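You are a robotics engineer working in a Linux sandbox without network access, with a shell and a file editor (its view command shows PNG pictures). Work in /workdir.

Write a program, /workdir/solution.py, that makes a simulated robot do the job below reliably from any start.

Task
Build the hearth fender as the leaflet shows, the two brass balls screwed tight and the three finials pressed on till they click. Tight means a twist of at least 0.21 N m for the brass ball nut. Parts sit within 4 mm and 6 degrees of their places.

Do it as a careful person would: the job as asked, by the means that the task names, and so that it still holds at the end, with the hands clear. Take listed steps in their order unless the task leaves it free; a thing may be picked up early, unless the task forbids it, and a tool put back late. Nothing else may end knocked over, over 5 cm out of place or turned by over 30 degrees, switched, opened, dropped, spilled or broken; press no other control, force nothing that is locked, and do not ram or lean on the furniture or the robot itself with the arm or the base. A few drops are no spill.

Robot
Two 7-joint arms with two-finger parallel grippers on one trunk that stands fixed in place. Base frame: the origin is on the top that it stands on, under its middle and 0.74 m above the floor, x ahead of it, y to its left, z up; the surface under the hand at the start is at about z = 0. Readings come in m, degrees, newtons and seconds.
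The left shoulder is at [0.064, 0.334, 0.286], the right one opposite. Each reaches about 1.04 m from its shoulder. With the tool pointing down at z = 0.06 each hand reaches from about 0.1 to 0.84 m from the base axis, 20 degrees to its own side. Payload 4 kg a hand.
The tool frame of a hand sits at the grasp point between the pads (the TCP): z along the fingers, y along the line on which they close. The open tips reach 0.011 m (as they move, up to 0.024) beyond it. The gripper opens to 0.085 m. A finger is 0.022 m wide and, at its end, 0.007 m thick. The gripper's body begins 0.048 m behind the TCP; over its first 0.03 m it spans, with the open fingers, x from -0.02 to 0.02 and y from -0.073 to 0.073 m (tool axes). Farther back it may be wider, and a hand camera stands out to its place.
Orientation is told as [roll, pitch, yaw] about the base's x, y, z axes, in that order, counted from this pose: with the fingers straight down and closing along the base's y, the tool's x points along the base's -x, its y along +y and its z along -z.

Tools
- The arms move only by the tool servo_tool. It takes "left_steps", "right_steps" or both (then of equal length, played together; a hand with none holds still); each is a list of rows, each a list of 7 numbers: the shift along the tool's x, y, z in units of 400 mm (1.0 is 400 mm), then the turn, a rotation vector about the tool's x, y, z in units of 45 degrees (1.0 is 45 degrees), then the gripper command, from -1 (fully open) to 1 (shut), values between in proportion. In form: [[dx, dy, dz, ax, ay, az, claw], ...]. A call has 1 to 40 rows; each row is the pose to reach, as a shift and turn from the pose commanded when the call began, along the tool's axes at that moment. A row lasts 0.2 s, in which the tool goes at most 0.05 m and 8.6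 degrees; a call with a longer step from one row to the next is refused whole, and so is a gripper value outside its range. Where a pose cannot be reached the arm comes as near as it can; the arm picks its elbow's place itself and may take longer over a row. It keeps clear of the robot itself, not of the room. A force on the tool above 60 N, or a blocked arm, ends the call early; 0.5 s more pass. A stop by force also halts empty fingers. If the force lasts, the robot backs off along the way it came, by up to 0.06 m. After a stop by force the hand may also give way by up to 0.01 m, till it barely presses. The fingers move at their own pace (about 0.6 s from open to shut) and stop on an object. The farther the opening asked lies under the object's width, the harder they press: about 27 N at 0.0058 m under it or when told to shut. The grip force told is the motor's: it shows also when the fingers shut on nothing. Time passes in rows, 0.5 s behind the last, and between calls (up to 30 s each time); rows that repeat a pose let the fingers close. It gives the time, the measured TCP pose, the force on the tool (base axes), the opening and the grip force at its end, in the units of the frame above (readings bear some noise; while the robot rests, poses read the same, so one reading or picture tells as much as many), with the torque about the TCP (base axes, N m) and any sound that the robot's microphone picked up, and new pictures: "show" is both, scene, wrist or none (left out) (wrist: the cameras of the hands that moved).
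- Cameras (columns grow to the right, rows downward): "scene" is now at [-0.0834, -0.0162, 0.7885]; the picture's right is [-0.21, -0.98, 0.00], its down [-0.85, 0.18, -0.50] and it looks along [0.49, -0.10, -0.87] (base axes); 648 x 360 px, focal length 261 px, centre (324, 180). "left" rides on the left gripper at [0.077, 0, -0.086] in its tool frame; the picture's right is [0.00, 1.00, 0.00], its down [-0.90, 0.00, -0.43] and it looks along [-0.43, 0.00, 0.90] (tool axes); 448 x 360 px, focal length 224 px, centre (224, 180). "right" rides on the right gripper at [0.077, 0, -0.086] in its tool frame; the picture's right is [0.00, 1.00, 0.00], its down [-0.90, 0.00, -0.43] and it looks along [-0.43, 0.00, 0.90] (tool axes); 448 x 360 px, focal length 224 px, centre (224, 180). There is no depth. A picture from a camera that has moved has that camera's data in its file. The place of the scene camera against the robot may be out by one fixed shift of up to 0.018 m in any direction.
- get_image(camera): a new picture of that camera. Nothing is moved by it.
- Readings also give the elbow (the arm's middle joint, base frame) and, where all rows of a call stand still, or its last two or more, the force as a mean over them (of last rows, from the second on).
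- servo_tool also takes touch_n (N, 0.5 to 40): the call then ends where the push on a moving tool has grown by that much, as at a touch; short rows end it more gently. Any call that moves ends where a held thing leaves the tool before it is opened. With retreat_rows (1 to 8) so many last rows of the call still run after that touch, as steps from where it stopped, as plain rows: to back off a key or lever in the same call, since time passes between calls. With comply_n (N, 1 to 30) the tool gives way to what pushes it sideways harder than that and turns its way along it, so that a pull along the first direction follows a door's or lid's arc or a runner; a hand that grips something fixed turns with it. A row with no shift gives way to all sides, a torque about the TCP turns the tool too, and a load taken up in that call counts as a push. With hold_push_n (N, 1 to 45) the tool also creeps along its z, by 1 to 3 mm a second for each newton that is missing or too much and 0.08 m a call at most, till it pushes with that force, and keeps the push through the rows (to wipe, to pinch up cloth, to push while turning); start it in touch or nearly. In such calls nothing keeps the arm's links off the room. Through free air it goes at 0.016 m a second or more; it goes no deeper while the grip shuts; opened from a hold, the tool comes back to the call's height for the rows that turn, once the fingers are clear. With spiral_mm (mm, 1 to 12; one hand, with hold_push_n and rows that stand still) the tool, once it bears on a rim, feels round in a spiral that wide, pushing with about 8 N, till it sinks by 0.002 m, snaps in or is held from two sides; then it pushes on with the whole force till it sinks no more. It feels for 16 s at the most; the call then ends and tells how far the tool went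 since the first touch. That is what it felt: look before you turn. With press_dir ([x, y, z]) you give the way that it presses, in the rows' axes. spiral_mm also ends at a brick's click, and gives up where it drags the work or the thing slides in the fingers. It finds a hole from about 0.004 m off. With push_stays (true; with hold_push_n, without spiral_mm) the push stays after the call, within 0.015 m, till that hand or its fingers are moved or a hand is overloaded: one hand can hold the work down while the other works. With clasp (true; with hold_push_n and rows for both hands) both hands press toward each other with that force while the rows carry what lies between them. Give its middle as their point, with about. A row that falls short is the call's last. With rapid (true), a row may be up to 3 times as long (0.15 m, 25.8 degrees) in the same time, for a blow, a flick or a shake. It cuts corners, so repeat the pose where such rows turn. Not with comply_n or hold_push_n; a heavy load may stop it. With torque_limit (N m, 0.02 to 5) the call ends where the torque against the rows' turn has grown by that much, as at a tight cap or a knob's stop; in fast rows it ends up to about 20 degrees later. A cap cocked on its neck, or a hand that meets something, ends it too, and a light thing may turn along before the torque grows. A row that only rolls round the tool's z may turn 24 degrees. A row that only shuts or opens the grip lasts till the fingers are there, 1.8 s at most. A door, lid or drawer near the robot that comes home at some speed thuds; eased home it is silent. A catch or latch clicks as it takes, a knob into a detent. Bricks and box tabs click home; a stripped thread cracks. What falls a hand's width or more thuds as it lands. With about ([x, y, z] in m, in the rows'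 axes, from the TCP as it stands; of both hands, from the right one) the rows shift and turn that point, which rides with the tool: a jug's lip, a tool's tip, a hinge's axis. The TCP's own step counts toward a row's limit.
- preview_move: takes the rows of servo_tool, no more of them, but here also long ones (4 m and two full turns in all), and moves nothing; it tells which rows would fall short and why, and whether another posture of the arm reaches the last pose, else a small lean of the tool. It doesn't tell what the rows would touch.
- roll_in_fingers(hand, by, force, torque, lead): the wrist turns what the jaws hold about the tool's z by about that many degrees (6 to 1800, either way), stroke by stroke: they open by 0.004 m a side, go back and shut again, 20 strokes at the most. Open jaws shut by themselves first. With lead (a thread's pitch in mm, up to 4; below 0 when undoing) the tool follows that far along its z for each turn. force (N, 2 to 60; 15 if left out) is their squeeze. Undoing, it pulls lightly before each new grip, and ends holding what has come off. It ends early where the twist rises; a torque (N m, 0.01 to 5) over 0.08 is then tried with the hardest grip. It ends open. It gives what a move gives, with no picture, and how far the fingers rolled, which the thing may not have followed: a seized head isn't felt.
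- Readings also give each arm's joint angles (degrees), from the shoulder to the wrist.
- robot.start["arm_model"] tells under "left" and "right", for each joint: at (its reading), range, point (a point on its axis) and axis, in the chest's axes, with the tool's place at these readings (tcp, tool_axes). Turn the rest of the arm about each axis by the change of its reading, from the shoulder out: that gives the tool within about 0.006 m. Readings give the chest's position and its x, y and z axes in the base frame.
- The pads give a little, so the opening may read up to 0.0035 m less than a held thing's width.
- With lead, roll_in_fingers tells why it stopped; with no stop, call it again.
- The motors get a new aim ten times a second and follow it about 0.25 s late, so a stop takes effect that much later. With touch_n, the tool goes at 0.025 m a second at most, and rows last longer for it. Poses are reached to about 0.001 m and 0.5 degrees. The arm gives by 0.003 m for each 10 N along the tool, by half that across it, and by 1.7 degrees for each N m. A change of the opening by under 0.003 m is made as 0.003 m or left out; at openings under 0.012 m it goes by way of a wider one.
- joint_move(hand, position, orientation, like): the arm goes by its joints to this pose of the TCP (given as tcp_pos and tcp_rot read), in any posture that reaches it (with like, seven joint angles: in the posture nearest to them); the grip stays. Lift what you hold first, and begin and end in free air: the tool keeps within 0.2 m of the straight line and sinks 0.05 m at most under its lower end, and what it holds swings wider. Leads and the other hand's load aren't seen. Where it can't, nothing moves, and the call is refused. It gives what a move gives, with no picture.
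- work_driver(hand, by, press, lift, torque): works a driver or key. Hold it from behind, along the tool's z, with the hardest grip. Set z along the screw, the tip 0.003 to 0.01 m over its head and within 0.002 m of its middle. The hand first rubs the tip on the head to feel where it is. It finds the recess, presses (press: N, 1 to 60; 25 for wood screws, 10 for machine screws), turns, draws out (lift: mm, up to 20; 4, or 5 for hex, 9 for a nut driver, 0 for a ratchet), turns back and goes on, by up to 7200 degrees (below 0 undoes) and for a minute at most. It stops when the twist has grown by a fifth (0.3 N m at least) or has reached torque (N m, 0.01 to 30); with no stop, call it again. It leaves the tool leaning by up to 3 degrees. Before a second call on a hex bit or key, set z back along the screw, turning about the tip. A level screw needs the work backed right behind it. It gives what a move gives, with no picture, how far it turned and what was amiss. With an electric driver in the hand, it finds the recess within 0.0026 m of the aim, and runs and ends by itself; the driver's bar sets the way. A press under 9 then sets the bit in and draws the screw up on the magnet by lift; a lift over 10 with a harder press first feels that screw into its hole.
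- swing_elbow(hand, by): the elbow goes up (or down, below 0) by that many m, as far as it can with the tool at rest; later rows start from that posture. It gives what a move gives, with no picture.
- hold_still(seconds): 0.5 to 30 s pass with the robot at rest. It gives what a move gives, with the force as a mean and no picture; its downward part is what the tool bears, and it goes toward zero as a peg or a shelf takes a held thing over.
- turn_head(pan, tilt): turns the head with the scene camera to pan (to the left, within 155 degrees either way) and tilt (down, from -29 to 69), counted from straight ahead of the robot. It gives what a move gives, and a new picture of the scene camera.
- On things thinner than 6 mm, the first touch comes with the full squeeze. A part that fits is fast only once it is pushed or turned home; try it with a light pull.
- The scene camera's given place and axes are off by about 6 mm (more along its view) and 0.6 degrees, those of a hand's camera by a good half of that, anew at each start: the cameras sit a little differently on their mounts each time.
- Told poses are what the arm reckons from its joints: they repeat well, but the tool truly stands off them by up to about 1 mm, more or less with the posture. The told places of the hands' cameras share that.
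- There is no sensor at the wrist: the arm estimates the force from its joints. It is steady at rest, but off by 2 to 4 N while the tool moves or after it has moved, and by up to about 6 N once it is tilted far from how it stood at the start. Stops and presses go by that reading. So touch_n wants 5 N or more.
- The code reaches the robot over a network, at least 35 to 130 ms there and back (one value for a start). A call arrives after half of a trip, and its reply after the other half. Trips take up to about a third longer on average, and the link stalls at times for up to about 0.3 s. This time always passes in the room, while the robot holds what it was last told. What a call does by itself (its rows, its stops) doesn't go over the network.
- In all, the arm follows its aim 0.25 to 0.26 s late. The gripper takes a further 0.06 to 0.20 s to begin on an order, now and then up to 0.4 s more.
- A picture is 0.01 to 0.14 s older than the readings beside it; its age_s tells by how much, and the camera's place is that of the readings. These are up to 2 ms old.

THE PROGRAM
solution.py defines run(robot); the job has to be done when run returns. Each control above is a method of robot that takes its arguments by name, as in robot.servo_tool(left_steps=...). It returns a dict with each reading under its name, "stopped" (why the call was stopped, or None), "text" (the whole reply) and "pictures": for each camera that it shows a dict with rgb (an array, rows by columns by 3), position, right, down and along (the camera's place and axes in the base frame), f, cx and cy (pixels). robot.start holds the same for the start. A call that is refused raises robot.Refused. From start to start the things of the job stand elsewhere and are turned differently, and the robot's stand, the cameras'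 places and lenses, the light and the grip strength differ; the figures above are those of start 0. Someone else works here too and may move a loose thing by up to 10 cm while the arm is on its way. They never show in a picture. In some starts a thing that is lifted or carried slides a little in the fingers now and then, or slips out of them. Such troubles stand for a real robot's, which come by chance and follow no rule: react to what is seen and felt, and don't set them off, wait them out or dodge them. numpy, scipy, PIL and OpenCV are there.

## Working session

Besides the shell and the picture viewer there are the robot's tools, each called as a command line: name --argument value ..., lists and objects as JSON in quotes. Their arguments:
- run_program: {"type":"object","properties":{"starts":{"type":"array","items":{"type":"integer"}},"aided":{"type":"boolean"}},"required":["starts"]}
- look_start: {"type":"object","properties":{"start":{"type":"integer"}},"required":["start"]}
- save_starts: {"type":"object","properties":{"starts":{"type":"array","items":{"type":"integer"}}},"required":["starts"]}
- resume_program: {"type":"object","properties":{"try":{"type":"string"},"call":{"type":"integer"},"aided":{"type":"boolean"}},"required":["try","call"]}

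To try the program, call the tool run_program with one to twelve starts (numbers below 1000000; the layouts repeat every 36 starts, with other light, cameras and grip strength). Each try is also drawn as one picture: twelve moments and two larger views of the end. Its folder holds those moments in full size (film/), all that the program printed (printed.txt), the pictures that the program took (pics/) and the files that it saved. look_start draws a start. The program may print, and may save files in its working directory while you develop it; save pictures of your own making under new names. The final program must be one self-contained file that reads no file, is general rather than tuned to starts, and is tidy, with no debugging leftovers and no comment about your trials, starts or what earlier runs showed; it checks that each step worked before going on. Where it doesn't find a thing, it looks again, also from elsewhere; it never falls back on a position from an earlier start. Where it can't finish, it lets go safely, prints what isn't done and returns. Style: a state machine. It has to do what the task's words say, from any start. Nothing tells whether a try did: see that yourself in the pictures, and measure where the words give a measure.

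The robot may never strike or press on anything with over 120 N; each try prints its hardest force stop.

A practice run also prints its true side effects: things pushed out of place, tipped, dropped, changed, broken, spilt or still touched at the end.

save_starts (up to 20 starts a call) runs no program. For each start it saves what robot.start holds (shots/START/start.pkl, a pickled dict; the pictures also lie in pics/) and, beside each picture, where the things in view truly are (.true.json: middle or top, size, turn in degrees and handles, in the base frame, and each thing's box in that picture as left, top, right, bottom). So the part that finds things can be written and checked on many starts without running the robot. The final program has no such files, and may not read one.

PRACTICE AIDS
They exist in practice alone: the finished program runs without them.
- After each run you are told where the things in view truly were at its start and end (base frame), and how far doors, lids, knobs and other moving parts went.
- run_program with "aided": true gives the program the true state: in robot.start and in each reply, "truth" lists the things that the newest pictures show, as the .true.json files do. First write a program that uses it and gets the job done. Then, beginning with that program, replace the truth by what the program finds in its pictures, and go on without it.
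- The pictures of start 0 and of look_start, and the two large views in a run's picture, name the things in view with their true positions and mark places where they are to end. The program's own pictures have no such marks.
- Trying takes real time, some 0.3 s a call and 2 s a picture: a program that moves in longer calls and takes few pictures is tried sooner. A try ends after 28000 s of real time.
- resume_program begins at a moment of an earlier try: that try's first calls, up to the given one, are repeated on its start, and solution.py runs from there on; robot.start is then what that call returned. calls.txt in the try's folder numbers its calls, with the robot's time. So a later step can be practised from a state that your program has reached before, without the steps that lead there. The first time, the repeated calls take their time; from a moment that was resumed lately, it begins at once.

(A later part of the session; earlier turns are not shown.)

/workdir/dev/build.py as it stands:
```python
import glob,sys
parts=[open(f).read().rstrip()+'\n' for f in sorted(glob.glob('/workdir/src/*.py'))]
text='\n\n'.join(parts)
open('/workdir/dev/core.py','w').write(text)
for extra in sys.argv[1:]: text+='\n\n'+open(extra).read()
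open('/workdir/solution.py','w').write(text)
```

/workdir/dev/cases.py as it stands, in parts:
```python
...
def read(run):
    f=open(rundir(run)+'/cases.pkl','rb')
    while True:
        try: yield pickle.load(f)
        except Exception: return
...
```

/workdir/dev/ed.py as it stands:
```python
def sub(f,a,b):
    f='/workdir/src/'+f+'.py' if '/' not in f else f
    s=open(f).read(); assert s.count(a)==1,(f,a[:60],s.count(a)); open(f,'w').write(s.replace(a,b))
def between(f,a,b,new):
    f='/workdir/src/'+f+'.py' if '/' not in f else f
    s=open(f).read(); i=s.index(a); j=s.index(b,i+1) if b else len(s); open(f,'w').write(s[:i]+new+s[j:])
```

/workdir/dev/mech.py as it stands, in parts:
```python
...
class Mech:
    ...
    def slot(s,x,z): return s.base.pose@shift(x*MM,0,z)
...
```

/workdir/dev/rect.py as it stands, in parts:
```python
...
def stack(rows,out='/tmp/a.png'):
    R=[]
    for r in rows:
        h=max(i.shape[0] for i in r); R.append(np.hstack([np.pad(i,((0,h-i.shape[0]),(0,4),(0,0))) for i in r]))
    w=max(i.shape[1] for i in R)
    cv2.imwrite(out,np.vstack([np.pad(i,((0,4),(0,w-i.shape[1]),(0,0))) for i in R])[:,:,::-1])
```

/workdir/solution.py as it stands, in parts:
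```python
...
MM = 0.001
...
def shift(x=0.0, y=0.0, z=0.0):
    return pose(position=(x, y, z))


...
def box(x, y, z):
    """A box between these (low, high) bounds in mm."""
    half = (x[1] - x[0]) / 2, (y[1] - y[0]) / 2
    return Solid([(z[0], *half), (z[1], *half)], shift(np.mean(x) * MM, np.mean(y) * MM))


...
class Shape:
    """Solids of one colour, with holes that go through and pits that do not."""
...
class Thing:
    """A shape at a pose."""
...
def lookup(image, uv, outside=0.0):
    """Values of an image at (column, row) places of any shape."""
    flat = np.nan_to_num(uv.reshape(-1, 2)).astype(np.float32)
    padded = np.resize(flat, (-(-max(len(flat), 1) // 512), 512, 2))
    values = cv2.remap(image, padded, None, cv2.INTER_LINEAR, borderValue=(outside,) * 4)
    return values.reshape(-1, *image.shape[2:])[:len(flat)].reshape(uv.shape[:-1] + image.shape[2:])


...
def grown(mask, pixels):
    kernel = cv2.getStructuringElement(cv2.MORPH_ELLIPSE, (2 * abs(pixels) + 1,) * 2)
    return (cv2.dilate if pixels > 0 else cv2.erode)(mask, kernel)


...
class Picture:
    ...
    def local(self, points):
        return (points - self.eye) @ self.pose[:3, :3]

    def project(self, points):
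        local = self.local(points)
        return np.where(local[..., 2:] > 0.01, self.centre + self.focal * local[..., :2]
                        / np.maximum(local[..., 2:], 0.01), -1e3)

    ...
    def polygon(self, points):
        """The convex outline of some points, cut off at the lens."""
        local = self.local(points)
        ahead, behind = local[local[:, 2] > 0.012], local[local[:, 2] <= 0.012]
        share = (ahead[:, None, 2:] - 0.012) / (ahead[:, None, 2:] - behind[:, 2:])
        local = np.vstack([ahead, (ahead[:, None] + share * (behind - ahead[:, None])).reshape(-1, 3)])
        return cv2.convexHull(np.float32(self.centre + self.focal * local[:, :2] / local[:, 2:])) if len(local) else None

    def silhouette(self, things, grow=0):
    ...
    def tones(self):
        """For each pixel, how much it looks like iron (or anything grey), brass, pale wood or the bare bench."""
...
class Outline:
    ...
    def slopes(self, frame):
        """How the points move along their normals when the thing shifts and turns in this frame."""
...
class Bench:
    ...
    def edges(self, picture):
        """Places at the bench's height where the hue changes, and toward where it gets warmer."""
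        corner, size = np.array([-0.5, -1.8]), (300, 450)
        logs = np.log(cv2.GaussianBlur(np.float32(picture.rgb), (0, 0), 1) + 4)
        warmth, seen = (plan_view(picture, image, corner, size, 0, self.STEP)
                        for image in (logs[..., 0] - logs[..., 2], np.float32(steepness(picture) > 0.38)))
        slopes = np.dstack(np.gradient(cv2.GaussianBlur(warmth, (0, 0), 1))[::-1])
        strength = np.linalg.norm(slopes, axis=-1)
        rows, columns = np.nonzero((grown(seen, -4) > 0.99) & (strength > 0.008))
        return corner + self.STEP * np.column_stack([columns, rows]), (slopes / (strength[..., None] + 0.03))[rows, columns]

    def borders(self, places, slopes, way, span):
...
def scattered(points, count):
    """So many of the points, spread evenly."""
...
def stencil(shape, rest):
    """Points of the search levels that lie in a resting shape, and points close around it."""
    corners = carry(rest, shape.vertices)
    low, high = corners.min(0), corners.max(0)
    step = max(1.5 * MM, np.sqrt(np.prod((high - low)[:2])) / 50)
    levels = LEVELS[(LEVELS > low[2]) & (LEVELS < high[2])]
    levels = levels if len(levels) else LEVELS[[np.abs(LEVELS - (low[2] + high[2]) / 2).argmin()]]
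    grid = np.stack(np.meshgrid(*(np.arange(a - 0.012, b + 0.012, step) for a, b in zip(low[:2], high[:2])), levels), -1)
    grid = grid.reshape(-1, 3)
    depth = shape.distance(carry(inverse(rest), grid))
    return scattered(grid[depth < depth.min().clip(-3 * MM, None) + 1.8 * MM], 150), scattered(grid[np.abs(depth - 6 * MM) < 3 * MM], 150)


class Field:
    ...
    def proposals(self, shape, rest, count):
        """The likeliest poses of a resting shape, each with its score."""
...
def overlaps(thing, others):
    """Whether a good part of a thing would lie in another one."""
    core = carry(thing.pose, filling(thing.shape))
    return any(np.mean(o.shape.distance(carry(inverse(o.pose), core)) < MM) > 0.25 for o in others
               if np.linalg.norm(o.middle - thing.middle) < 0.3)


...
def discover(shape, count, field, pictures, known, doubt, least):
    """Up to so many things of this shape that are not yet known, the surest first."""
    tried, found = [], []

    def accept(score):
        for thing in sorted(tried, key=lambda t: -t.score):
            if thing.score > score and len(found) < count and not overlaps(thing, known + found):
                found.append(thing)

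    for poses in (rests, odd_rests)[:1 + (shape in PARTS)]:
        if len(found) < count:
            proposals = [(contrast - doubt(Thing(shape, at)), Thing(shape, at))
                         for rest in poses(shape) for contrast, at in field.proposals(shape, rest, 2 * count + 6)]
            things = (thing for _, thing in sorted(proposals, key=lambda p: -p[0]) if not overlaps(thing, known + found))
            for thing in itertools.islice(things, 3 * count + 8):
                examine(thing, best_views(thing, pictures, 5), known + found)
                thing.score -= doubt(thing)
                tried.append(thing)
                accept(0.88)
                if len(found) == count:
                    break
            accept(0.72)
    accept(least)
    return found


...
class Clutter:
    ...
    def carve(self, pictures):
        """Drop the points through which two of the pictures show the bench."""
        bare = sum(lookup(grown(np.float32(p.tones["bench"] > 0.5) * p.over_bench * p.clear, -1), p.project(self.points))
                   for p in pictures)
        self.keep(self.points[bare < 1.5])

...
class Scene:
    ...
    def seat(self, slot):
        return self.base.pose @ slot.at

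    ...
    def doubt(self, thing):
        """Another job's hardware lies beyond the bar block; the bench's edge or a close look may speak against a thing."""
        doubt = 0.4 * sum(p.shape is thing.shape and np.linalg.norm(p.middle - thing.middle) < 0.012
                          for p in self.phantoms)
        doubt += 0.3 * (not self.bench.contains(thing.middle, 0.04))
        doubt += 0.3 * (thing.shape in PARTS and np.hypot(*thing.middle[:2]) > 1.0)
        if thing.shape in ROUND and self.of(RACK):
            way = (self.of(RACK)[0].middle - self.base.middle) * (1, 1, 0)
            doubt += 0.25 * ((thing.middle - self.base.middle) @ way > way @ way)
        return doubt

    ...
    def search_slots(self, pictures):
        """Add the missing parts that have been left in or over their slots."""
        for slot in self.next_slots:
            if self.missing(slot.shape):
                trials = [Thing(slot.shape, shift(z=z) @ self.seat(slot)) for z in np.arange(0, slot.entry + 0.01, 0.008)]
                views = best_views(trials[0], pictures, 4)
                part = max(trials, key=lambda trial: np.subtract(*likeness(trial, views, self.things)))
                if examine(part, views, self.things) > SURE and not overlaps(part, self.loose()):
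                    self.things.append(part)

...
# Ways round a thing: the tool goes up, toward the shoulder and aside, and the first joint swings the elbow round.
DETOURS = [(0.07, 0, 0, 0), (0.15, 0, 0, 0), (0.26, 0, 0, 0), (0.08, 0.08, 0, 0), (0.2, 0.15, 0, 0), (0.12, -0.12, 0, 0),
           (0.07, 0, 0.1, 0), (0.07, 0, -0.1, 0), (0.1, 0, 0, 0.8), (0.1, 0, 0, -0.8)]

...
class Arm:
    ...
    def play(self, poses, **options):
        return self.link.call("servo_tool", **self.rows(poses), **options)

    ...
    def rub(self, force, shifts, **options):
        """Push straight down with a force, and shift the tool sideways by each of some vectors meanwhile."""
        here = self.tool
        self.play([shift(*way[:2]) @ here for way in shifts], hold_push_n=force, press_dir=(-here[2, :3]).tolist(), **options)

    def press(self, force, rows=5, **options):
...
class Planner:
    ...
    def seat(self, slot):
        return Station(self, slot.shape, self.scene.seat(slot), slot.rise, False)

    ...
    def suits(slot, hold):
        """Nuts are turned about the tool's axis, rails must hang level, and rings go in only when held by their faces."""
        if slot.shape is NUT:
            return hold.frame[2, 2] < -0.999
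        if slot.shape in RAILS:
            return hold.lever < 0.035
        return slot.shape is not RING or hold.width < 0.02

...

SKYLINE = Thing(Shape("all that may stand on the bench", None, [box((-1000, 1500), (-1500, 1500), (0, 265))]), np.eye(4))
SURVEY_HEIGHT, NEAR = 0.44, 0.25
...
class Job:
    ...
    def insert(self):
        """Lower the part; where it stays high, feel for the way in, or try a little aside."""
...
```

```bash
cd /workdir; cat > /tmp/w/e3.py <<'E'
import sys; sys.path.insert(0,'/workdir/dev')
from ed import *
sub('c1_pictures','''        return cv2.convexHull(np.float32(self.centre + self.focal * local[:, :2] / local[:, 2:])) if len(local) else None
''','''        uv = np.float32(self.centre + self.focal * local[:, :2] / local[:, 2:])
        return cv2.convexHull(uv) if len(uv) else None
''')
sub('c3_search','''        return corner + self.STEP * np.column_stack([columns, rows]), (slopes / (strength[..., None] + 0.03))[rows, columns]
''','''        slopes = slopes / (strength[..., None] + 0.03)
        return corner + self.STEP * np.column_stack([columns, rows]), slopes[rows, columns]
''')
sub('c3_search','''    grid = np.stack(np.meshgrid(*(np.arange(a - 0.012, b + 0.012, step) for a, b in zip(low[:2], high[:2])), levels), -1)
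    grid = grid.reshape(-1, 3)
''','''    spans = [np.arange(a - 0.012, b + 0.012, step) for a, b in zip(low[:2], high[:2])]
    grid = np.stack(np.meshgrid(*spans, levels), -1).reshape(-1, 3)
''')
sub('c3_search','''    return scattered(grid[depth < depth.min().clip(-3 * MM, None) + 1.8 * MM], 150), scattered(grid[np.abs(depth - 6 * MM) < 3 * MM], 150)
''','''    inside, around = depth < depth.min().clip(-3 * MM, None) + 1.8 * MM, np.abs(depth - 6 * MM) < 3 * MM
    return scattered(grid[inside], 150), scattered(grid[around], 150)
''')
sub('c3_search','''            things = (thing for _, thing in sorted(proposals, key=lambda p: -p[0]) if not overlaps(thing, known + found))
''','''            proposals.sort(key=lambda proposal: -proposal[0])
            things = (thing for _, thing in proposals if not overlaps(thing, known + found))
''')
sub('c3_search','''        bare = sum(lookup(grown(np.float32(p.tones["bench"] > 0.5) * p.over_bench * p.clear, -1), p.project(self.points))
                   for p in pictures)
''','''        masks = [grown(np.float32(p.tones["bench"] > 0.5) * p.over_bench * p.clear, -1) for p in pictures]
        bare = sum(lookup(mask, p.project(self.points)) for mask, p in zip(masks, pictures))
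''')
sub('d_scene','''"""Another job's hardware lies beyond the bar block; the bench's edge or a close look may speak against a thing."""''',
'''"""What speaks against a thing: a close look, the bench's edge, or a place among another job's hardware."""''')
sub('d_scene','''                trials = [Thing(slot.shape, shift(z=z) @ self.seat(slot)) for z in np.arange(0, slot.entry + 0.01, 0.008)]
''','''                heights = np.arange(0, slot.entry + 0.01, 0.008)
                trials = [Thing(slot.shape, shift(z=z) @ self.seat(slot)) for z in heights]
''')
sub('e_arm','''DETOURS = [(0.07, 0, 0, 0), (0.15, 0, 0, 0), (0.26, 0, 0, 0), (0.08, 0.08, 0, 0), (0.2, 0.15, 0, 0), (0.12, -0.12, 0, 0),
           (0.07, 0, 0.1, 0), (0.07, 0, -0.1, 0), (0.1, 0, 0, 0.8), (0.1, 0, 0, -0.8)]''',
'''DETOURS = [(0.07, 0, 0, 0), (0.15, 0, 0, 0), (0.26, 0, 0, 0), (0.08, 0.08, 0, 0), (0.2, 0.15, 0, 0),
           (0.12, -0.12, 0, 0), (0.07, 0, 0.1, 0), (0.07, 0, -0.1, 0), (0.1, 0, 0, 0.8), (0.1, 0, 0, -0.8)]''')
sub('e_arm','''        self.play([shift(*way[:2]) @ here for way in shifts], hold_push_n=force, press_dir=(-here[2, :3]).tolist(), **options)
''','''        poses = [shift(*way[:2]) @ here for way in shifts]
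        self.play(poses, hold_push_n=force, press_dir=(-here[2, :3]).tolist(), **options)
''')
sub('f_plans','''"""Nuts are turned about the tool's axis, rails must hang level, and rings go in only when held by their faces."""''',
'''"""Nuts are turned about the tool's axis, rails must hang level, and rings go in when held by their faces."""''')
sub('g_sight','''SKYLINE = Thing(Shape("all that may stand on the bench", None, [box((-1000, 1500), (-1500, 1500), (0, 265))]), np.eye(4))''',
'''SKYLINE = Thing(Shape("all that stands on the bench", None, [box((-1000, 1500), (-1500, 1500), (0, 265))]), np.eye(4))''')
E
python3 /tmp/w/e3.py; python3 dev/build.py; awk 'length>120{print FILENAME": "FNR": "length}' solution.py; python3 -m pyflakes solution.py 2>&1 | head; python3 - <<'E'
import ast,re,collections
s=open('/workdir/solution.py').read(); t=ast.parse(s)
names=[n.name for n in ast.walk(t) if isinstance(n,(ast.FunctionDef,ast.ClassDef))]
names+=[x.id for n in t.body if isinstance(n,ast.Assign) for tg in n.targets for x in ast.walk(tg) if isinstance(x,ast.Name)]
attrs={n.attr for n in ast.walk(t) if isinstance(n,ast.Attribute) and isinstance(n.ctx,ast.Store)}
loads={n.attr for n in ast.walk(t) if isinstance(n,ast.Attribute) and isinstance(n.ctx,ast.Load)}
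print([n for n in names if len(re.findall(r'\b'+n+r'\b',s))<2]); print(attrs-loads)
for f in ast.walk(t):
    if isinstance(f,ast.FunctionDef):
        st={n.id for n in ast.walk(f) if isinstance(n,ast.Name) and isinstance(n.ctx,ast.Store)}|{a.arg for a in f.args.args}
        ld={n.id for n in ast.walk(f) if isinstance(n,ast.Name) and isinstance(n.ctx,ast.Load)}
        u=st-ld-{'_','self'}
        if u: print(f.name,u)
E
wc solution.py
```

```text
python3.13: No module named pyflakes
[]
set()
  2862  17789 147295 solution.py
```

```bash
cd /workdir; free -m; cat /sys/fs/cgroup/memory.max /sys/fs/cgroup/memory.peak /sys/fs/cgroup/memory/memory.limit_in_bytes 2>/dev/null; df -h /workdir /tmp | cat; grep -h "mem " runs/027_*/printed.txt; cat /tmp/w/replay0.py; du -sh runs
```

```text
               total        used        free      shared  buff/cache   available
Mem:            3984         346        3554          13         326        3638
Swap:              0           0           0
9223372036854771712
Filesystem      Size  Used Avail Use% Mounted on
/dev/vda        252G  9.9G   72G  13% /
/dev/vda        252G  9.9G   72G  13% /
placed 16 setbacks 0 cpu 230 real 3632 calls 724 mem 417
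placed 16 setbacks 9 cpu 320 real 5522 calls 1351 mem 392
placed 16 setbacks 0 cpu 218 real 3777 calls 729 mem 446
placed 16 setbacks 2 cpu 219 real 3737 calls 779 mem 376
placed 5 setbacks 2 cpu 278 real 2096 calls 483 mem 385
placed 16 setbacks 0 cpu 198 real 3371 calls 654 mem 379
placed 16 setbacks 1 cpu 222 real 3833 calls 744 mem 450
placed 16 setbacks 1 cpu 282 real 3974 calls 814 mem 399
placed 16 setbacks 0 cpu 214 real 3399 calls 644 mem 390
placed 16 setbacks 1 cpu 213 real 3449 calls 662 mem 355
placed 16 setbacks 0 cpu 267 real 3552 calls 635 mem 383
placed 16 setbacks 1 cpu 209 real 3646 calls 717 mem 437
"""Runs solution.py on the recorded replies of a run's first calls (the calls must agree in kind)."""
import sys,runpy; sys.path[:0]=['/workdir/dev']
from recs import calls
C=calls(sys.argv[1]); 
class Robot:
    class Refused(Exception): pass
    start=next(C)[3]
    def __getattr__(s,name):
        def f(**k):
            n,c,a,r=next(C)
            if c!=name: raise RuntimeError('diverged at %d: %s for %s'%(n,name,c))
            if isinstance(r,str): raise s.Refused(r)
            return r
        return f
runpy.run_path('/workdir/solution.py')['run'](Robot())
8.0G	runs
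```

run_program --starts '[275,279,280,281,283,285,286,294]'

```text
start 275: the program ran to its end; ended at 3052 s after 915 calls; force stops 0; side effects: none; picture: runs/031_start275/film.png
truly, at the start (base frame, m): fender base middle [0.529, -0.012, 0.023], turned 179.0 degrees; collared post middle [0.871, 0.012, 0.106], turned 165.0 degrees; twisted bar middle [0.917, -0.001, 0.106], turned 165.0 degrees; knuckled bar middle [0.39, 0.241, 0.015], turned -108.0 degrees; twisted bar middle [0.778, 0.037, 0.106], turned 165.0 degrees; collared post middle [0.825, 0.025, 0.106], turned 165.0 degrees; channel rail middle [0.56, 0.193, 0.006], turned -15.0 degrees; brass rail middle [0.541, -0.153, 0.004], turned 2.0 degrees; forged ring middle [0.562, -0.116, 0.023], turned 13.0 degrees; forged ring middle [0.258, 0.155, 0.023], turned 153.0 degrees; forged ring middle [0.455, -0.111, 0.023], turned -76.0 degrees; forged ring middle [0.399, 0.104, 0.023], turned -54.0 degrees; brass ball nut middle [0.267, -0.09, 0.018], turned 46.0 degrees; bud finial middle [0.341, -0.101, 0.012], turned 42.0 degrees; bud finial middle [0.326, 0.154, 0.012], turned 173.0 degrees; bud finial middle [0.059, 0.067, 0.012], turned -164.0 degrees
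truly, at the end (base frame, m): fender base middle [0.529, -0.012, 0.023], turned 179.0 degrees; collared post middle [0.649, -0.014, 0.114], turned 177.0 degrees; twisted bar middle [0.589, -0.013, 0.114], turned 90.0 degrees; knuckled bar middle [0.529, -0.012, 0.114], turned -1.0 degrees; twisted bar middle [0.468, -0.012, 0.114], turned 89.0 degrees; collared post middle [0.408, -0.011, 0.114], turned 88.0 degrees; channel rail middle [0.529, -0.013, 0.14], turned -1.0 degrees; brass rail middle [0.528, -0.013, 0.194], turned 0.0 degrees; forged ring middle [0.619, -0.013, 0.165], turned -1.0 degrees; forged ring middle [0.559, -0.013, 0.166], turned 179.0 degrees; forged ring middle [0.499, -0.013, 0.166], turned -1.0 degrees; brass ball nut middle [0.649, -0.014, 0.215], turned -6.0 degrees; bud finial middle [0.589, -0.014, 0.219], turned 91.0 degrees; bud finial middle [0.529, -0.013, 0.219], turned 149.0 degrees; bud finial middle [0.468, -0.012, 0.219], turned -180.0 degrees; brass ball nut middle [0.408, -0.012, 0.215], turned 73.0 degrees
Step 2: a collared post is in place
Step 2: a collared post is in place
Step 3: a knuckled bar is in place
Step 3: a twisted bar is in place
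Setback: the twisted bar is not where it was
Step 3: a twisted bar is in place
Step 4: a channel rail is in place
Step 5: a forged ring is in place
Step 5: a forged ring is in place
Step 5: a forged ring is in place
Step 5: a forged ring is in place
Step 6: a brass rail is in place
Setback: the brass ball nut does not go in
Setback: the brass ball nut does not go in
Step 7: a brass ball nut is in place
Step 7: a brass ball nut is in place
Step 8: a bud finial is in place
Step 8: a bud finial is in place
Step 8: a bud finial is in place
The fender is built.

start 279: the program ran to its end; ended at 1848 s after 788 calls; force stops 0; side effects: none; picture: runs/031_start279/film.png
truly, at the start (base frame, m): fender base middle [0.378, -0.021, 0.023], turned -87.0 degrees; collared post middle [0.36, 0.318, 0.106], turned -90.0 degrees; twisted bar middle [0.36, 0.366, 0.106], turned -90.0 degrees; knuckled bar middle [0.235, 0.308, 0.013], turned 168.0 degrees; twisted bar middle [0.36, 0.222, 0.106], turned -90.0 degrees; collared post middle [0.36, 0.27, 0.106], turned -90.0 degrees; channel rail middle [0.217, 0.033, 0.006], turned -94.0 degrees; brass rail middle [0.501, -0.009, 0.004], turned 85.0 degrees; forged ring middle [0.118, -0.074, 0.023], turned -117.0 degrees; forged ring middle [0.355, -0.29, 0.023], turned 77.0 degrees; forged ring middle [0.391, -0.21, 0.023], turned 88.0 degrees; forged ring middle [0.132, -0.179, 0.023], turned -5.0 degrees; brass ball nut middle [0.146, -0.248, 0.018], turned 149.0 degrees; bud finial middle [0.495, -0.269, 0.012], turned 116.0 degrees; bud finial middle [0.429, -0.288, 0.012], turned -89.0 degrees; bud finial middle [0.254, -0.158, 0.012], turned 149.0 degrees
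truly, at the end (base frame, m): fender base middle [0.378, -0.021, 0.023], turned -87.0 degrees; collared post middle [0.385, -0.141, 0.114], turned -89.0 degrees; twisted bar middle [0.375, 0.039, 0.114], turned -177.0 degrees; knuckled bar middle [0.378, -0.021, 0.114], turned 93.0 degrees; twisted bar middle [0.382, -0.081, 0.114], turned -177.0 degrees; collared post middle [0.371, 0.099, 0.114], turned -179.0 degrees; channel rail middle [0.378, -0.021, 0.14], turned -87.0 degrees; brass rail middle [0.378, -0.022, 0.194], turned 93.0 degrees; forged ring middle [0.377, 0.008, 0.165], turned -87.0 degrees; forged ring middle [0.371, 0.068, 0.166], turned 93.0 degrees; forged ring middle [0.385, -0.111, 0.166], turned 94.0 degrees; forged ring middle [0.379, -0.051, 0.166], turned 93.0 degrees; brass ball nut middle [0.371, 0.099, 0.215], turned 130.0 degrees; bud finial middle [0.378, -0.021, 0.219], turned 163.0 degrees; bud finial middle [0.375, 0.039, 0.219], turned 167.0 degrees; bud finial middle [0.382, -0.081, 0.219], turned 169.0 degrees
Step 2: a collared post is in place
Step 2: a collared post is in place
Setback: the fingers met something at the knuckled bar
Step 3: a knuckled bar is in place
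Step 3: a twisted bar is in place
Step 3: a twisted bar is in place
Step 4: a channel rail is in place
Step 5: a forged ring is in place
Step 5: a forged ring is in place
Step 5: a forged ring is in place
Step 5: a forged ring is in place
Step 6: a brass rail is in place
Step 7: a brass ball nut is in place
Step 7: a brass ball nut is in place
Step 8: a bud finial is in place
Step 8: a bud finial is in place
Step 8: a bud finial is in place
The fender is built.

start 280: the program ran to its end; ended at 2170 s after 915 calls; force stops 0; side effects: none; picture: runs/031_start280/film.png
truly, at the start (base frame, m): fender base middle [0.321, 0.059, 0.023], turned -87.0 degrees; collared post middle [0.286, 0.401, 0.106], turned -107.0 degrees; twisted bar middle [0.3, 0.447, 0.106], turned -107.0 degrees; knuckled bar middle [0.472, 0.395, 0.013], turned 30.0 degrees; twisted bar middle [0.257, 0.31, 0.106], turned -107.0 degrees; collared post middle [0.271, 0.355, 0.106], turned -107.0 degrees; channel rail middle [0.165, 0.016, 0.006], turned 85.0 degrees; brass rail middle [0.463, 0.123, 0.004], turned -80.0 degrees; forged ring middle [0.318, -0.313, 0.023], turned -61.0 degrees; forged ring middle [0.363, -0.381, 0.023], turned -157.0 degrees; forged ring middle [0.426, 0.008, 0.006], turned 83.0 degrees; forged ring middle [0.509, -0.308, 0.023], turned -153.0 degrees; brass ball nut middle [0.375, -0.237, 0.018], turned 174.0 degrees; bud finial middle [0.145, -0.196, 0.012], turned -94.0 degrees; bud finial middle [0.439, -0.255, 0.012], turned -35.0 degrees; bud finial middle [0.394, -0.159, 0.012], turned -127.0 degrees
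truly, at the end (base frame, m): fender base middle [0.321, 0.059, 0.023], turned -87.0 degrees; collared post middle [0.329, -0.061, 0.114], turned -89.0 degrees; twisted bar middle [0.325, -0.001, 0.114], turned -177.0 degrees; knuckled bar middle [0.322, 0.059, 0.114], turned 93.0 degrees; twisted bar middle [0.318, 0.119, 0.114], turned -87.0 degrees; collared post middle [0.314, 0.178, 0.114], turned -89.0 degrees; channel rail middle [0.321, 0.059, 0.14], turned 93.0 degrees; brass rail middle [0.321, 0.059, 0.194], turned -86.0 degrees; forged ring middle [0.327, -0.031, 0.166], turned -87.0 degrees; forged ring middle [0.32, 0.088, 0.166], turned -87.0 degrees; forged ring middle [0.313, 0.149, 0.166], turned 92.0 degrees; forged ring middle [0.324, 0.029, 0.165], turned -87.0 degrees; brass ball nut middle [0.314, 0.178, 0.215], turned 123.0 degrees; bud finial middle [0.322, 0.059, 0.219], turned -71.0 degrees; bud finial middle [0.318, 0.118, 0.219], turned -160.0 degrees; bud finial middle [0.325, -0.001, 0.219], turned -175.0 degrees
Step 2: a collared post is in place
Step 2: a collared post is in place
Setback: the knuckled bar does not go in
Setback: the knuckled bar has slipped out
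Step 3: a knuckled bar is in place
Step 3: a twisted bar is in place
Step 3: a twisted bar is in place
Setback: the fingers did not shut on the channel rail
Step 4: a channel rail is in place
Step 5: a forged ring is in place
Step 5: a forged ring is in place
Step 5: a forged ring is in place
Setback: the fingers met something at the forged ring
Step 5: a forged ring is in place
Setback: the brass rail has slipped out
Step 6: a brass rail is in place
Step 7: a brass ball nut is in place
Step 7: a brass ball nut is in place
Step 8: a bud finial is in place
Step 8: a bud finial is in place
Step 8: a bud finial is in place
The fender is built.

start 281: the program ran to its end; ended at 3103 s after 947 calls; force stops 0; side effects: none; picture: runs/031_start281/film.png
truly, at the start (base frame, m): fender base middle [0.371, 0.081, 0.023], turned -94.0 degrees; collared post middle [0.389, 0.427, 0.106], turned -84.0 degrees; twisted bar middle [0.384, 0.474, 0.106], turned -84.0 degrees; knuckled bar middle [0.531, 0.132, 0.013], turned 28.0 degrees; twisted bar middle [0.399, 0.331, 0.106], turned -84.0 degrees; collared post middle [0.394, 0.379, 0.106], turned -84.0 degrees; channel rail middle [0.175, 0.037, 0.006], turned -87.0 degrees; brass rail middle [0.483, 0.142, 0.004], turned -89.0 degrees; forged ring middle [0.203, -0.307, 0.023], turned 77.0 degrees; forged ring middle [0.346, -0.225, 0.023], turned -112.0 degrees; forged ring middle [0.373, -0.34, 0.023], turned 117.0 degrees; forged ring middle [0.465, -0.227, 0.023], turned -83.0 degrees; brass ball nut middle [0.344, -0.155, 0.018], turned -8.0 degrees; bud finial middle [0.244, 0.035, 0.012], turned 24.0 degrees; bud finial middle [0.118, -0.255, 0.012], turned 11.0 degrees; bud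 finial middle [0.195, -0.145, 0.012], turned 76.0 degrees
truly, at the end (base frame, m): fender base middle [0.371, 0.081, 0.023], turned -94.0 degrees; collared post middle [0.363, -0.039, 0.114], turned -95.0 degrees; twisted bar middle [0.376, 0.141, 0.114], turned 175.0 degrees; knuckled bar middle [0.371, 0.081, 0.114], turned -4.0 degrees; twisted bar middle [0.367, 0.021, 0.114], turned 176.0 degrees; collared post middle [0.38, 0.201, 0.114], turned -97.0 degrees; channel rail middle [0.371, 0.081, 0.14], turned -94.0 degrees; brass rail middle [0.371, 0.08, 0.194], turned -94.0 degrees; forged ring middle [0.376, 0.17, 0.166], turned 86.0 degrees; forged ring middle [0.365, -0.009, 0.165], turned -95.0 degrees; forged ring middle [0.372, 0.111, 0.166], turned 86.0 degrees; forged ring middle [0.369, 0.051, 0.166], turned -95.0 degrees; brass ball nut middle [0.379, 0.201, 0.215], turned -62.0 degrees; bud finial middle [0.371, 0.081, 0.219], turned 58.0 degrees; bud finial middle [0.376, 0.141, 0.219], turned -167.0 degrees; bud finial middle [0.366, 0.021, 0.219], turned 175.0 degrees
Step 2: a collared post is in place
Step 2: a collared post is in place
Step 3: a twisted bar is in place
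Step 3: a twisted bar is in place
Step 3: a knuckled bar is in place
Step 4: a channel rail is in place
Step 5: a forged ring is in place
Step 5: a forged ring is in place
Step 5: a forged ring is in place
Step 5: a forged ring is in place
Step 6: a brass rail is in place
Setback: the brass ball nut does not go in
Setback: the brass ball nut does not go in
Step 7: a brass ball nut is in place
Step 7: a brass ball nut is in place
Step 8: a bud finial is in place
Step 8: a bud finial is in place
Step 8: a bud finial is in place
The fender is built.

start 283: the program ran to its end; ended at 1769 s after 730 calls; force stops 0; side effects: none; picture: runs/031_start283/film.png
truly, at the start (base frame, m): fender base middle [0.296, 0.02, 0.023], turned 88.0 degrees; collared post middle [0.273, 0.36, 0.106], turned -103.0 degrees; twisted bar middle [0.284, 0.407, 0.106], turned -103.0 degrees; knuckled bar middle [0.456, 0.31, 0.013], turned -52.0 degrees; twisted bar middle [0.252, 0.267, 0.106], turned -103.0 degrees; collared post middle [0.263, 0.313, 0.106], turned -103.0 degrees; channel rail middle [0.164, 0.092, 0.006], turned -92.0 degrees; brass rail middle [0.444, 0.03, 0.004], turned -95.0 degrees; forged ring middle [0.102, 0.013, 0.023], turned -151.0 degrees; forged ring middle [0.085, -0.148, 0.023], turned -71.0 degrees; forged ring middle [0.109, -0.095, 0.023], turned 158.0 degrees; forged ring middle [0.545, -0.285, 0.023], turned 31.0 degrees; brass ball nut middle [0.33, -0.225, 0.018], turned -114.0 degrees; bud finial middle [0.363, -0.353, 0.012], turned 24.0 degrees; bud finial middle [0.341, -0.408, 0.012], turned 17.0 degrees; bud finial middle [0.455, -0.307, 0.012], turned 161.0 degrees
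truly, at the end (base frame, m): fender base middle [0.296, 0.02, 0.023], turned 88.0 degrees; collared post middle [0.301, 0.14, 0.114], turned 175.0 degrees; twisted bar middle [0.298, 0.08, 0.114], turned -93.0 degrees; knuckled bar middle [0.296, 0.021, 0.114], turned 87.0 degrees; twisted bar middle [0.293, -0.04, 0.114], turned -93.0 degrees; collared post middle [0.291, -0.099, 0.114], turned 175.0 degrees; channel rail middle [0.296, 0.02, 0.14], turned -92.0 degrees; brass rail middle [0.296, 0.02, 0.194], turned -92.0 degrees; forged ring middle [0.297, 0.05, 0.166], turned 87.0 degrees; forged ring middle [0.299, 0.11, 0.166], turned -92.0 degrees; forged ring middle [0.295, -0.01, 0.166], turned -93.0 degrees; forged ring middle [0.293, -0.069, 0.165], turned 87.0 degrees; brass ball nut middle [0.301, 0.14, 0.215], turned -177.0 degrees; bud finial middle [0.294, -0.04, 0.219], turned -175.0 degrees; bud finial middle [0.299, 0.081, 0.219], turned -162.0 degrees; bud finial middle [0.296, 0.021, 0.219], turned -48.0 degrees
Step 2: a collared post is in place
Step 2: a collared post is in place
Step 3: a knuckled bar is in place
Step 3: a twisted bar is in place
Step 3: a twisted bar is in place
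Step 4: a channel rail is in place
Step 5: a forged ring is in place
Step 5: a forged ring is in place
Step 5: a forged ring is in place
Step 5: a forged ring is in place
Step 6: a brass rail is in place
Step 7: a brass ball nut is in place
Step 7: a brass ball nut is in place
Step 8: a bud finial is in place
Step 8: a bud finial is in place
Step 8: a bud finial is in place
The fender is built.

start 285: the program ran to its end; ended at 1929 s after 756 calls; force stops 0; side effects: none; picture: runs/031_start285/film.png
truly, at the start (base frame, m): fender base middle [0.499, 0.005, 0.023], turned -169.0 degrees; collared post middle [0.847, 0.026, 0.106], turned 169.0 degrees; twisted bar middle [0.894, 0.017, 0.106], turned 169.0 degrees; knuckled bar middle [0.561, -0.161, 0.013], turned 106.0 degrees; twisted bar middle [0.753, 0.044, 0.106], turned 169.0 degrees; collared post middle [0.8, 0.035, 0.106], turned 169.0 degrees; channel rail middle [0.409, 0.295, 0.006], turned 9.0 degrees; brass rail middle [0.541, -0.126, 0.004], turned -176.0 degrees; forged ring middle [0.345, -0.133, 0.023], turned -128.0 degrees; forged ring middle [0.084, 0.146, 0.023], turned -141.0 degrees; forged ring middle [0.217, -0.218, 0.023], turned -163.0 degrees; forged ring middle [0.454, 0.16, 0.023], turned 38.0 degrees; brass ball nut middle [0.182, -0.033, 0.018], turned 43.0 degrees; bud finial middle [0.149, -0.093, 0.012], turned 27.0 degrees; bud finial middle [0.079, -0.093, 0.012], turned -133.0 degrees; bud finial middle [0.284, 0.176, 0.012], turned 152.0 degrees
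truly, at the end (base frame, m): fender base middle [0.499, 0.005, 0.023], turned -169.0 degrees; collared post middle [0.617, 0.028, 0.114], turned -172.0 degrees; twisted bar middle [0.558, 0.017, 0.114], turned 101.0 degrees; collared post middle [0.381, -0.017, 0.114], turned 98.0 degrees; channel rail middle [0.499, 0.006, 0.14], turned -169.0 degrees; brass rail middle [0.5, 0.005, 0.194], turned -169.0 degrees; brass ball nut middle [0.617, 0.028, 0.215], turned 28.0 degrees; bud finial middle [0.44, -0.006, 0.219], turned -167.0 degrees; bud finial middle [0.559, 0.017, 0.219], turned -174.0 degrees; bud finial middle [0.5, 0.005, 0.219], turned 83.0 degrees; brass ball nut middle [0.381, -0.017, 0.215], turned -8.0 degrees
Step 2: a collared post is in place
Step 2: a collared post is in place
Step 3: a knuckled bar is in place
Step 3: a twisted bar is in place
Setback: the twisted bar is not where it was
Step 3: a twisted bar is in place
Step 4: a channel rail is in place
Setback: the forged ring has slipped out
Step 5: a forged ring is in place
Step 5: a forged ring is in place
Step 5: a forged ring is in place
Step 5: a forged ring is in place
Step 6: a brass rail is in place
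Step 7: a brass ball nut is in place
Step 7: a brass ball nut is in place
Step 8: a bud finial is in place
Step 8: a bud finial is in place
Step 8: a bud finial is in place
The fender is built.

start 286: the program ran to its end; ended at 1680 s after 666 calls; force stops 0; side effects: none; picture: runs/031_start286/film.png
truly, at the start (base frame, m): fender base middle [0.36, 0.065, 0.023], turned -90.0 degrees; collared post middle [0.315, 0.42, 0.106], turned -88.0 degrees; twisted bar middle [0.314, 0.468, 0.106], turned -88.0 degrees; knuckled bar middle [0.422, 0.28, 0.013], turned 172.0 degrees; twisted bar middle [0.319, 0.324, 0.106], turned -88.0 degrees; collared post middle [0.317, 0.372, 0.106], turned -88.0 degrees; channel rail middle [0.209, 0.005, 0.006], turned 90.0 degrees; brass rail middle [0.493, 0.088, 0.004], turned -87.0 degrees; forged ring middle [0.46, -0.137, 0.023], turned 5.0 degrees; forged ring middle [0.352, -0.323, 0.023], turned -144.0 degrees; forged ring middle [0.076, -0.128, 0.023], turned -53.0 degrees; forged ring middle [0.416, -0.356, 0.023], turned -89.0 degrees; brass ball nut middle [0.102, -0.021, 0.018], turned 66.0 degrees; bud finial middle [0.256, 0.129, 0.012], turned 97.0 degrees; bud finial middle [0.409, -0.202, 0.012], turned -46.0 degrees; bud finial middle [0.465, -0.232, 0.012], turned -101.0 degrees
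truly, at the end (base frame, m): fender base middle [0.36, 0.065, 0.023], turned -90.0 degrees; collared post middle [0.36, -0.055, 0.114], turned -92.0 degrees; twisted bar middle [0.36, 0.006, 0.114], turned -91.0 degrees; knuckled bar middle [0.36, 0.065, 0.114], turned 90.0 degrees; twisted bar middle [0.36, 0.126, 0.114], turned -90.0 degrees; collared post middle [0.36, 0.185, 0.114], turned -92.0 degrees; channel rail middle [0.36, 0.065, 0.14], turned 90.0 degrees; brass rail middle [0.359, 0.065, 0.194], turned -90.0 degrees; forged ring middle [0.362, -0.024, 0.166], turned 89.0 degrees; forged ring middle [0.36, 0.155, 0.165], turned -90.0 degrees; forged ring middle [0.36, 0.035, 0.165], turned 90.0 degrees; forged ring middle [0.361, 0.095, 0.166], turned 90.0 degrees; brass ball nut middle [0.359, 0.185, 0.215], turned 17.0 degrees; bud finial middle [0.36, 0.006, 0.219], turned 120.0 degrees; bud finial middle [0.36, 0.126, 0.219], turned -165.0 degrees; bud finial middle [0.36, 0.065, 0.219], turned -89.0 degrees
Step 2: a collared post is in place
Step 2: a collared post is in place
Step 3: a knuckled bar is in place
Step 3: a twisted bar is in place
Step 3: a twisted bar is in place
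Step 4: a channel rail is in place
Step 5: a forged ring is in place
Step 5: a forged ring is in place
Step 5: a forged ring is in place
Step 5: a forged ring is in place
Step 6: a brass rail is in place
Step 7: a brass ball nut is in place
Setback: the fingers did not shut on the brass ball nut
Step 7: a brass ball nut is in place
Step 8: a bud finial is in place
Step 8: a bud finial is in place
Step 8: a bud finial is in place
The fender is built.

start 294: the program ran to its end; ended at 1842 s after 757 calls; force stops 0; side effects: none; picture: runs/031_start294/film.png
truly, at the start (base frame, m): fender base middle [0.327, 0.065, 0.023], turned -94.0 degrees; collared post middle [0.39, 0.425, 0.106], turned -85.0 degrees; twisted bar middle [0.386, 0.473, 0.106], turned -85.0 degrees; knuckled bar middle [0.486, -0.025, 0.03], turned -171.0 degrees; twisted bar middle [0.398, 0.33, 0.106], turned -85.0 degrees; collared post middle [0.394, 0.377, 0.106], turned -85.0 degrees; channel rail middle [0.172, 0.159, 0.006], turned 75.0 degrees; brass rail middle [0.463, 0.07, 0.004], turned -99.0 degrees; forged ring middle [0.478, -0.25, 0.023], turned -56.0 degrees; forged ring middle [0.427, -0.196, 0.023], turned -156.0 degrees; forged ring middle [0.454, -0.139, 0.023], turned -120.0 degrees; forged ring middle [0.189, -0.092, 0.023], turned -137.0 degrees; brass ball nut middle [0.351, -0.158, 0.018], turned -31.0 degrees; bud finial middle [0.367, -0.45, 0.012], turned -12.0 degrees; bud finial middle [0.21, -0.031, 0.012], turned 10.0 degrees; bud finial middle [0.204, -0.16, 0.012], turned 112.0 degrees
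truly, at the end (base frame, m): fender base middle [0.327, 0.065, 0.023], turned -94.0 degrees; collared post middle [0.335, 0.185, 0.114], turned 173.0 degrees; twisted bar middle [0.331, 0.125, 0.114], turned 176.0 degrees; knuckled bar middle [0.327, 0.065, 0.114], turned 176.0 degrees; twisted bar middle [0.323, 0.006, 0.114], turned -94.0 degrees; collared post middle [0.32, -0.054, 0.114], turned 174.0 degrees; channel rail middle [0.327, 0.066, 0.14], turned 86.0 degrees; brass rail middle [0.327, 0.065, 0.194], turned -94.0 degrees; forged ring middle [0.329, 0.096, 0.166], turned 86.0 degrees; forged ring middle [0.326, 0.036, 0.166], turned -94.0 degrees; forged ring middle [0.322, -0.024, 0.166], turned -94.0 degrees; forged ring middle [0.332, 0.155, 0.166], turned -94.0 degrees; brass ball nut middle [0.335, 0.185, 0.215], turned -95.0 degrees; bud finial middle [0.332, 0.125, 0.219], turned -72.0 degrees; bud finial middle [0.327, 0.065, 0.219], turned 44.0 degrees; bud finial middle [0.323, 0.006, 0.219], turned 176.0 degrees
Step 2: a collared post is in place
Step 2: a collared post is in place
Step 3: a knuckled bar is in place
Step 3: a twisted bar is in place
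Step 3: a twisted bar is in place
Step 4: a channel rail is in place
Step 5: a forged ring is in place
Setback: the left arm was stopped on its way: stopped (left hand): the held thing left the tool; the commanded pose is now the measured one
Step 5: a forged ring is in place
Step 5: a forged ring is in place
Step 5: a forged ring is in place
Step 6: a brass rail is in place
Step 7: a brass ball nut is in place
Step 7: a brass ball nut is in place
Step 8: a bud finial is in place
Step 8: a bud finial is in place
Setback: the right arm was stopped on its way: stopped (right hand): the held thing left the tool; the commanded pose is now the measured one
Step 8: a bud finial is in place
The fender is built.
```

```bash
cd /workdir; ls runs/031_start275 runs/031_start275/film; ls runs/031_start275/pics | tail -4; for s in 275 281; do echo; echo $s; grep -n "roll_in" runs/031_start$s/calls.txt | cut -c1-260; done
```

```text
runs/031_start275:
calls.txt
film
film.png
pics
printed.txt
solution.py

runs/031_start275/film:
00_0s.png
01_55s.png
02_104s.png
03_243s.png
04_380s.png
05_605s.png
06_934s.png
07_1221s.png
08_1581s.png
09_2060s.png
10_2554s.png
11_3052s.png
967_left.json
967_left.png
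969_left.json
969_left.png

275
530:530 1157.6 s roll_in_fingers
531:531 1220.5 s roll_in_fingers
532:532 1289.6 s roll_in_fingers
533:533 1353.8 s roll_in_fingers
534:534 1425.1 s roll_in_fingers
535:535 1493.3 s roll_in_fingers
634:634 1778.0 s roll_in_fingers
635:635 1839.8 s roll_in_fingers
636:636 1900.8 s roll_in_fingers
637:637 1923.5 s roll_in_fingers
638:638 1989.6 s roll_in_fingers
639:639 2059.9 s roll_in_fingers
640:640 2131.2 s roll_in_fingers
641:641 2150.3 s roll_in_fingers
728:728 2423.5 s roll_in_fingers
729:729 2483.2 s roll_in_fingers
730:730 2535.5 s roll_in_fingers
795:795 2704.6 s roll_in_fingers
796:796 2763.9 s roll_in_fingers
797:797 2832.1 s roll_in_fingers

281
559:559 1158.8 s roll_in_fingers
560:560 1225.5 s roll_in_fingers
561:561 1294.3 s roll_in_fingers
562:562 1360.1 s roll_in_fingers
563:563 1431.2 s roll_in_fingers
564:564 1503.2 s roll_in_fingers
565:565 1522.5 s roll_in_fingers
650:650 1757.1 s roll_in_fingers
651:651 1824.0 s roll_in_fingers
652:652 1895.0 s roll_in_fingers
653:653 1960.2 s roll_in_fingers
654:654 2033.0 s roll_in_fingers
655:655 2105.3 s roll_in_fingers
656:656 2127.3 s roll_in_fingers
657:657 2141.4 s roll_in_fingers
748:748 2406.7 s roll_in_fingers
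749:749 2469.5 s roll_in_fingers
750:750 2536.4 s roll_in_fingers
781:781 2662.9 s roll_in_fingers
782:782 2725.8 s roll_in_fingers
783:783 2791.1 s roll_in_fingers
```

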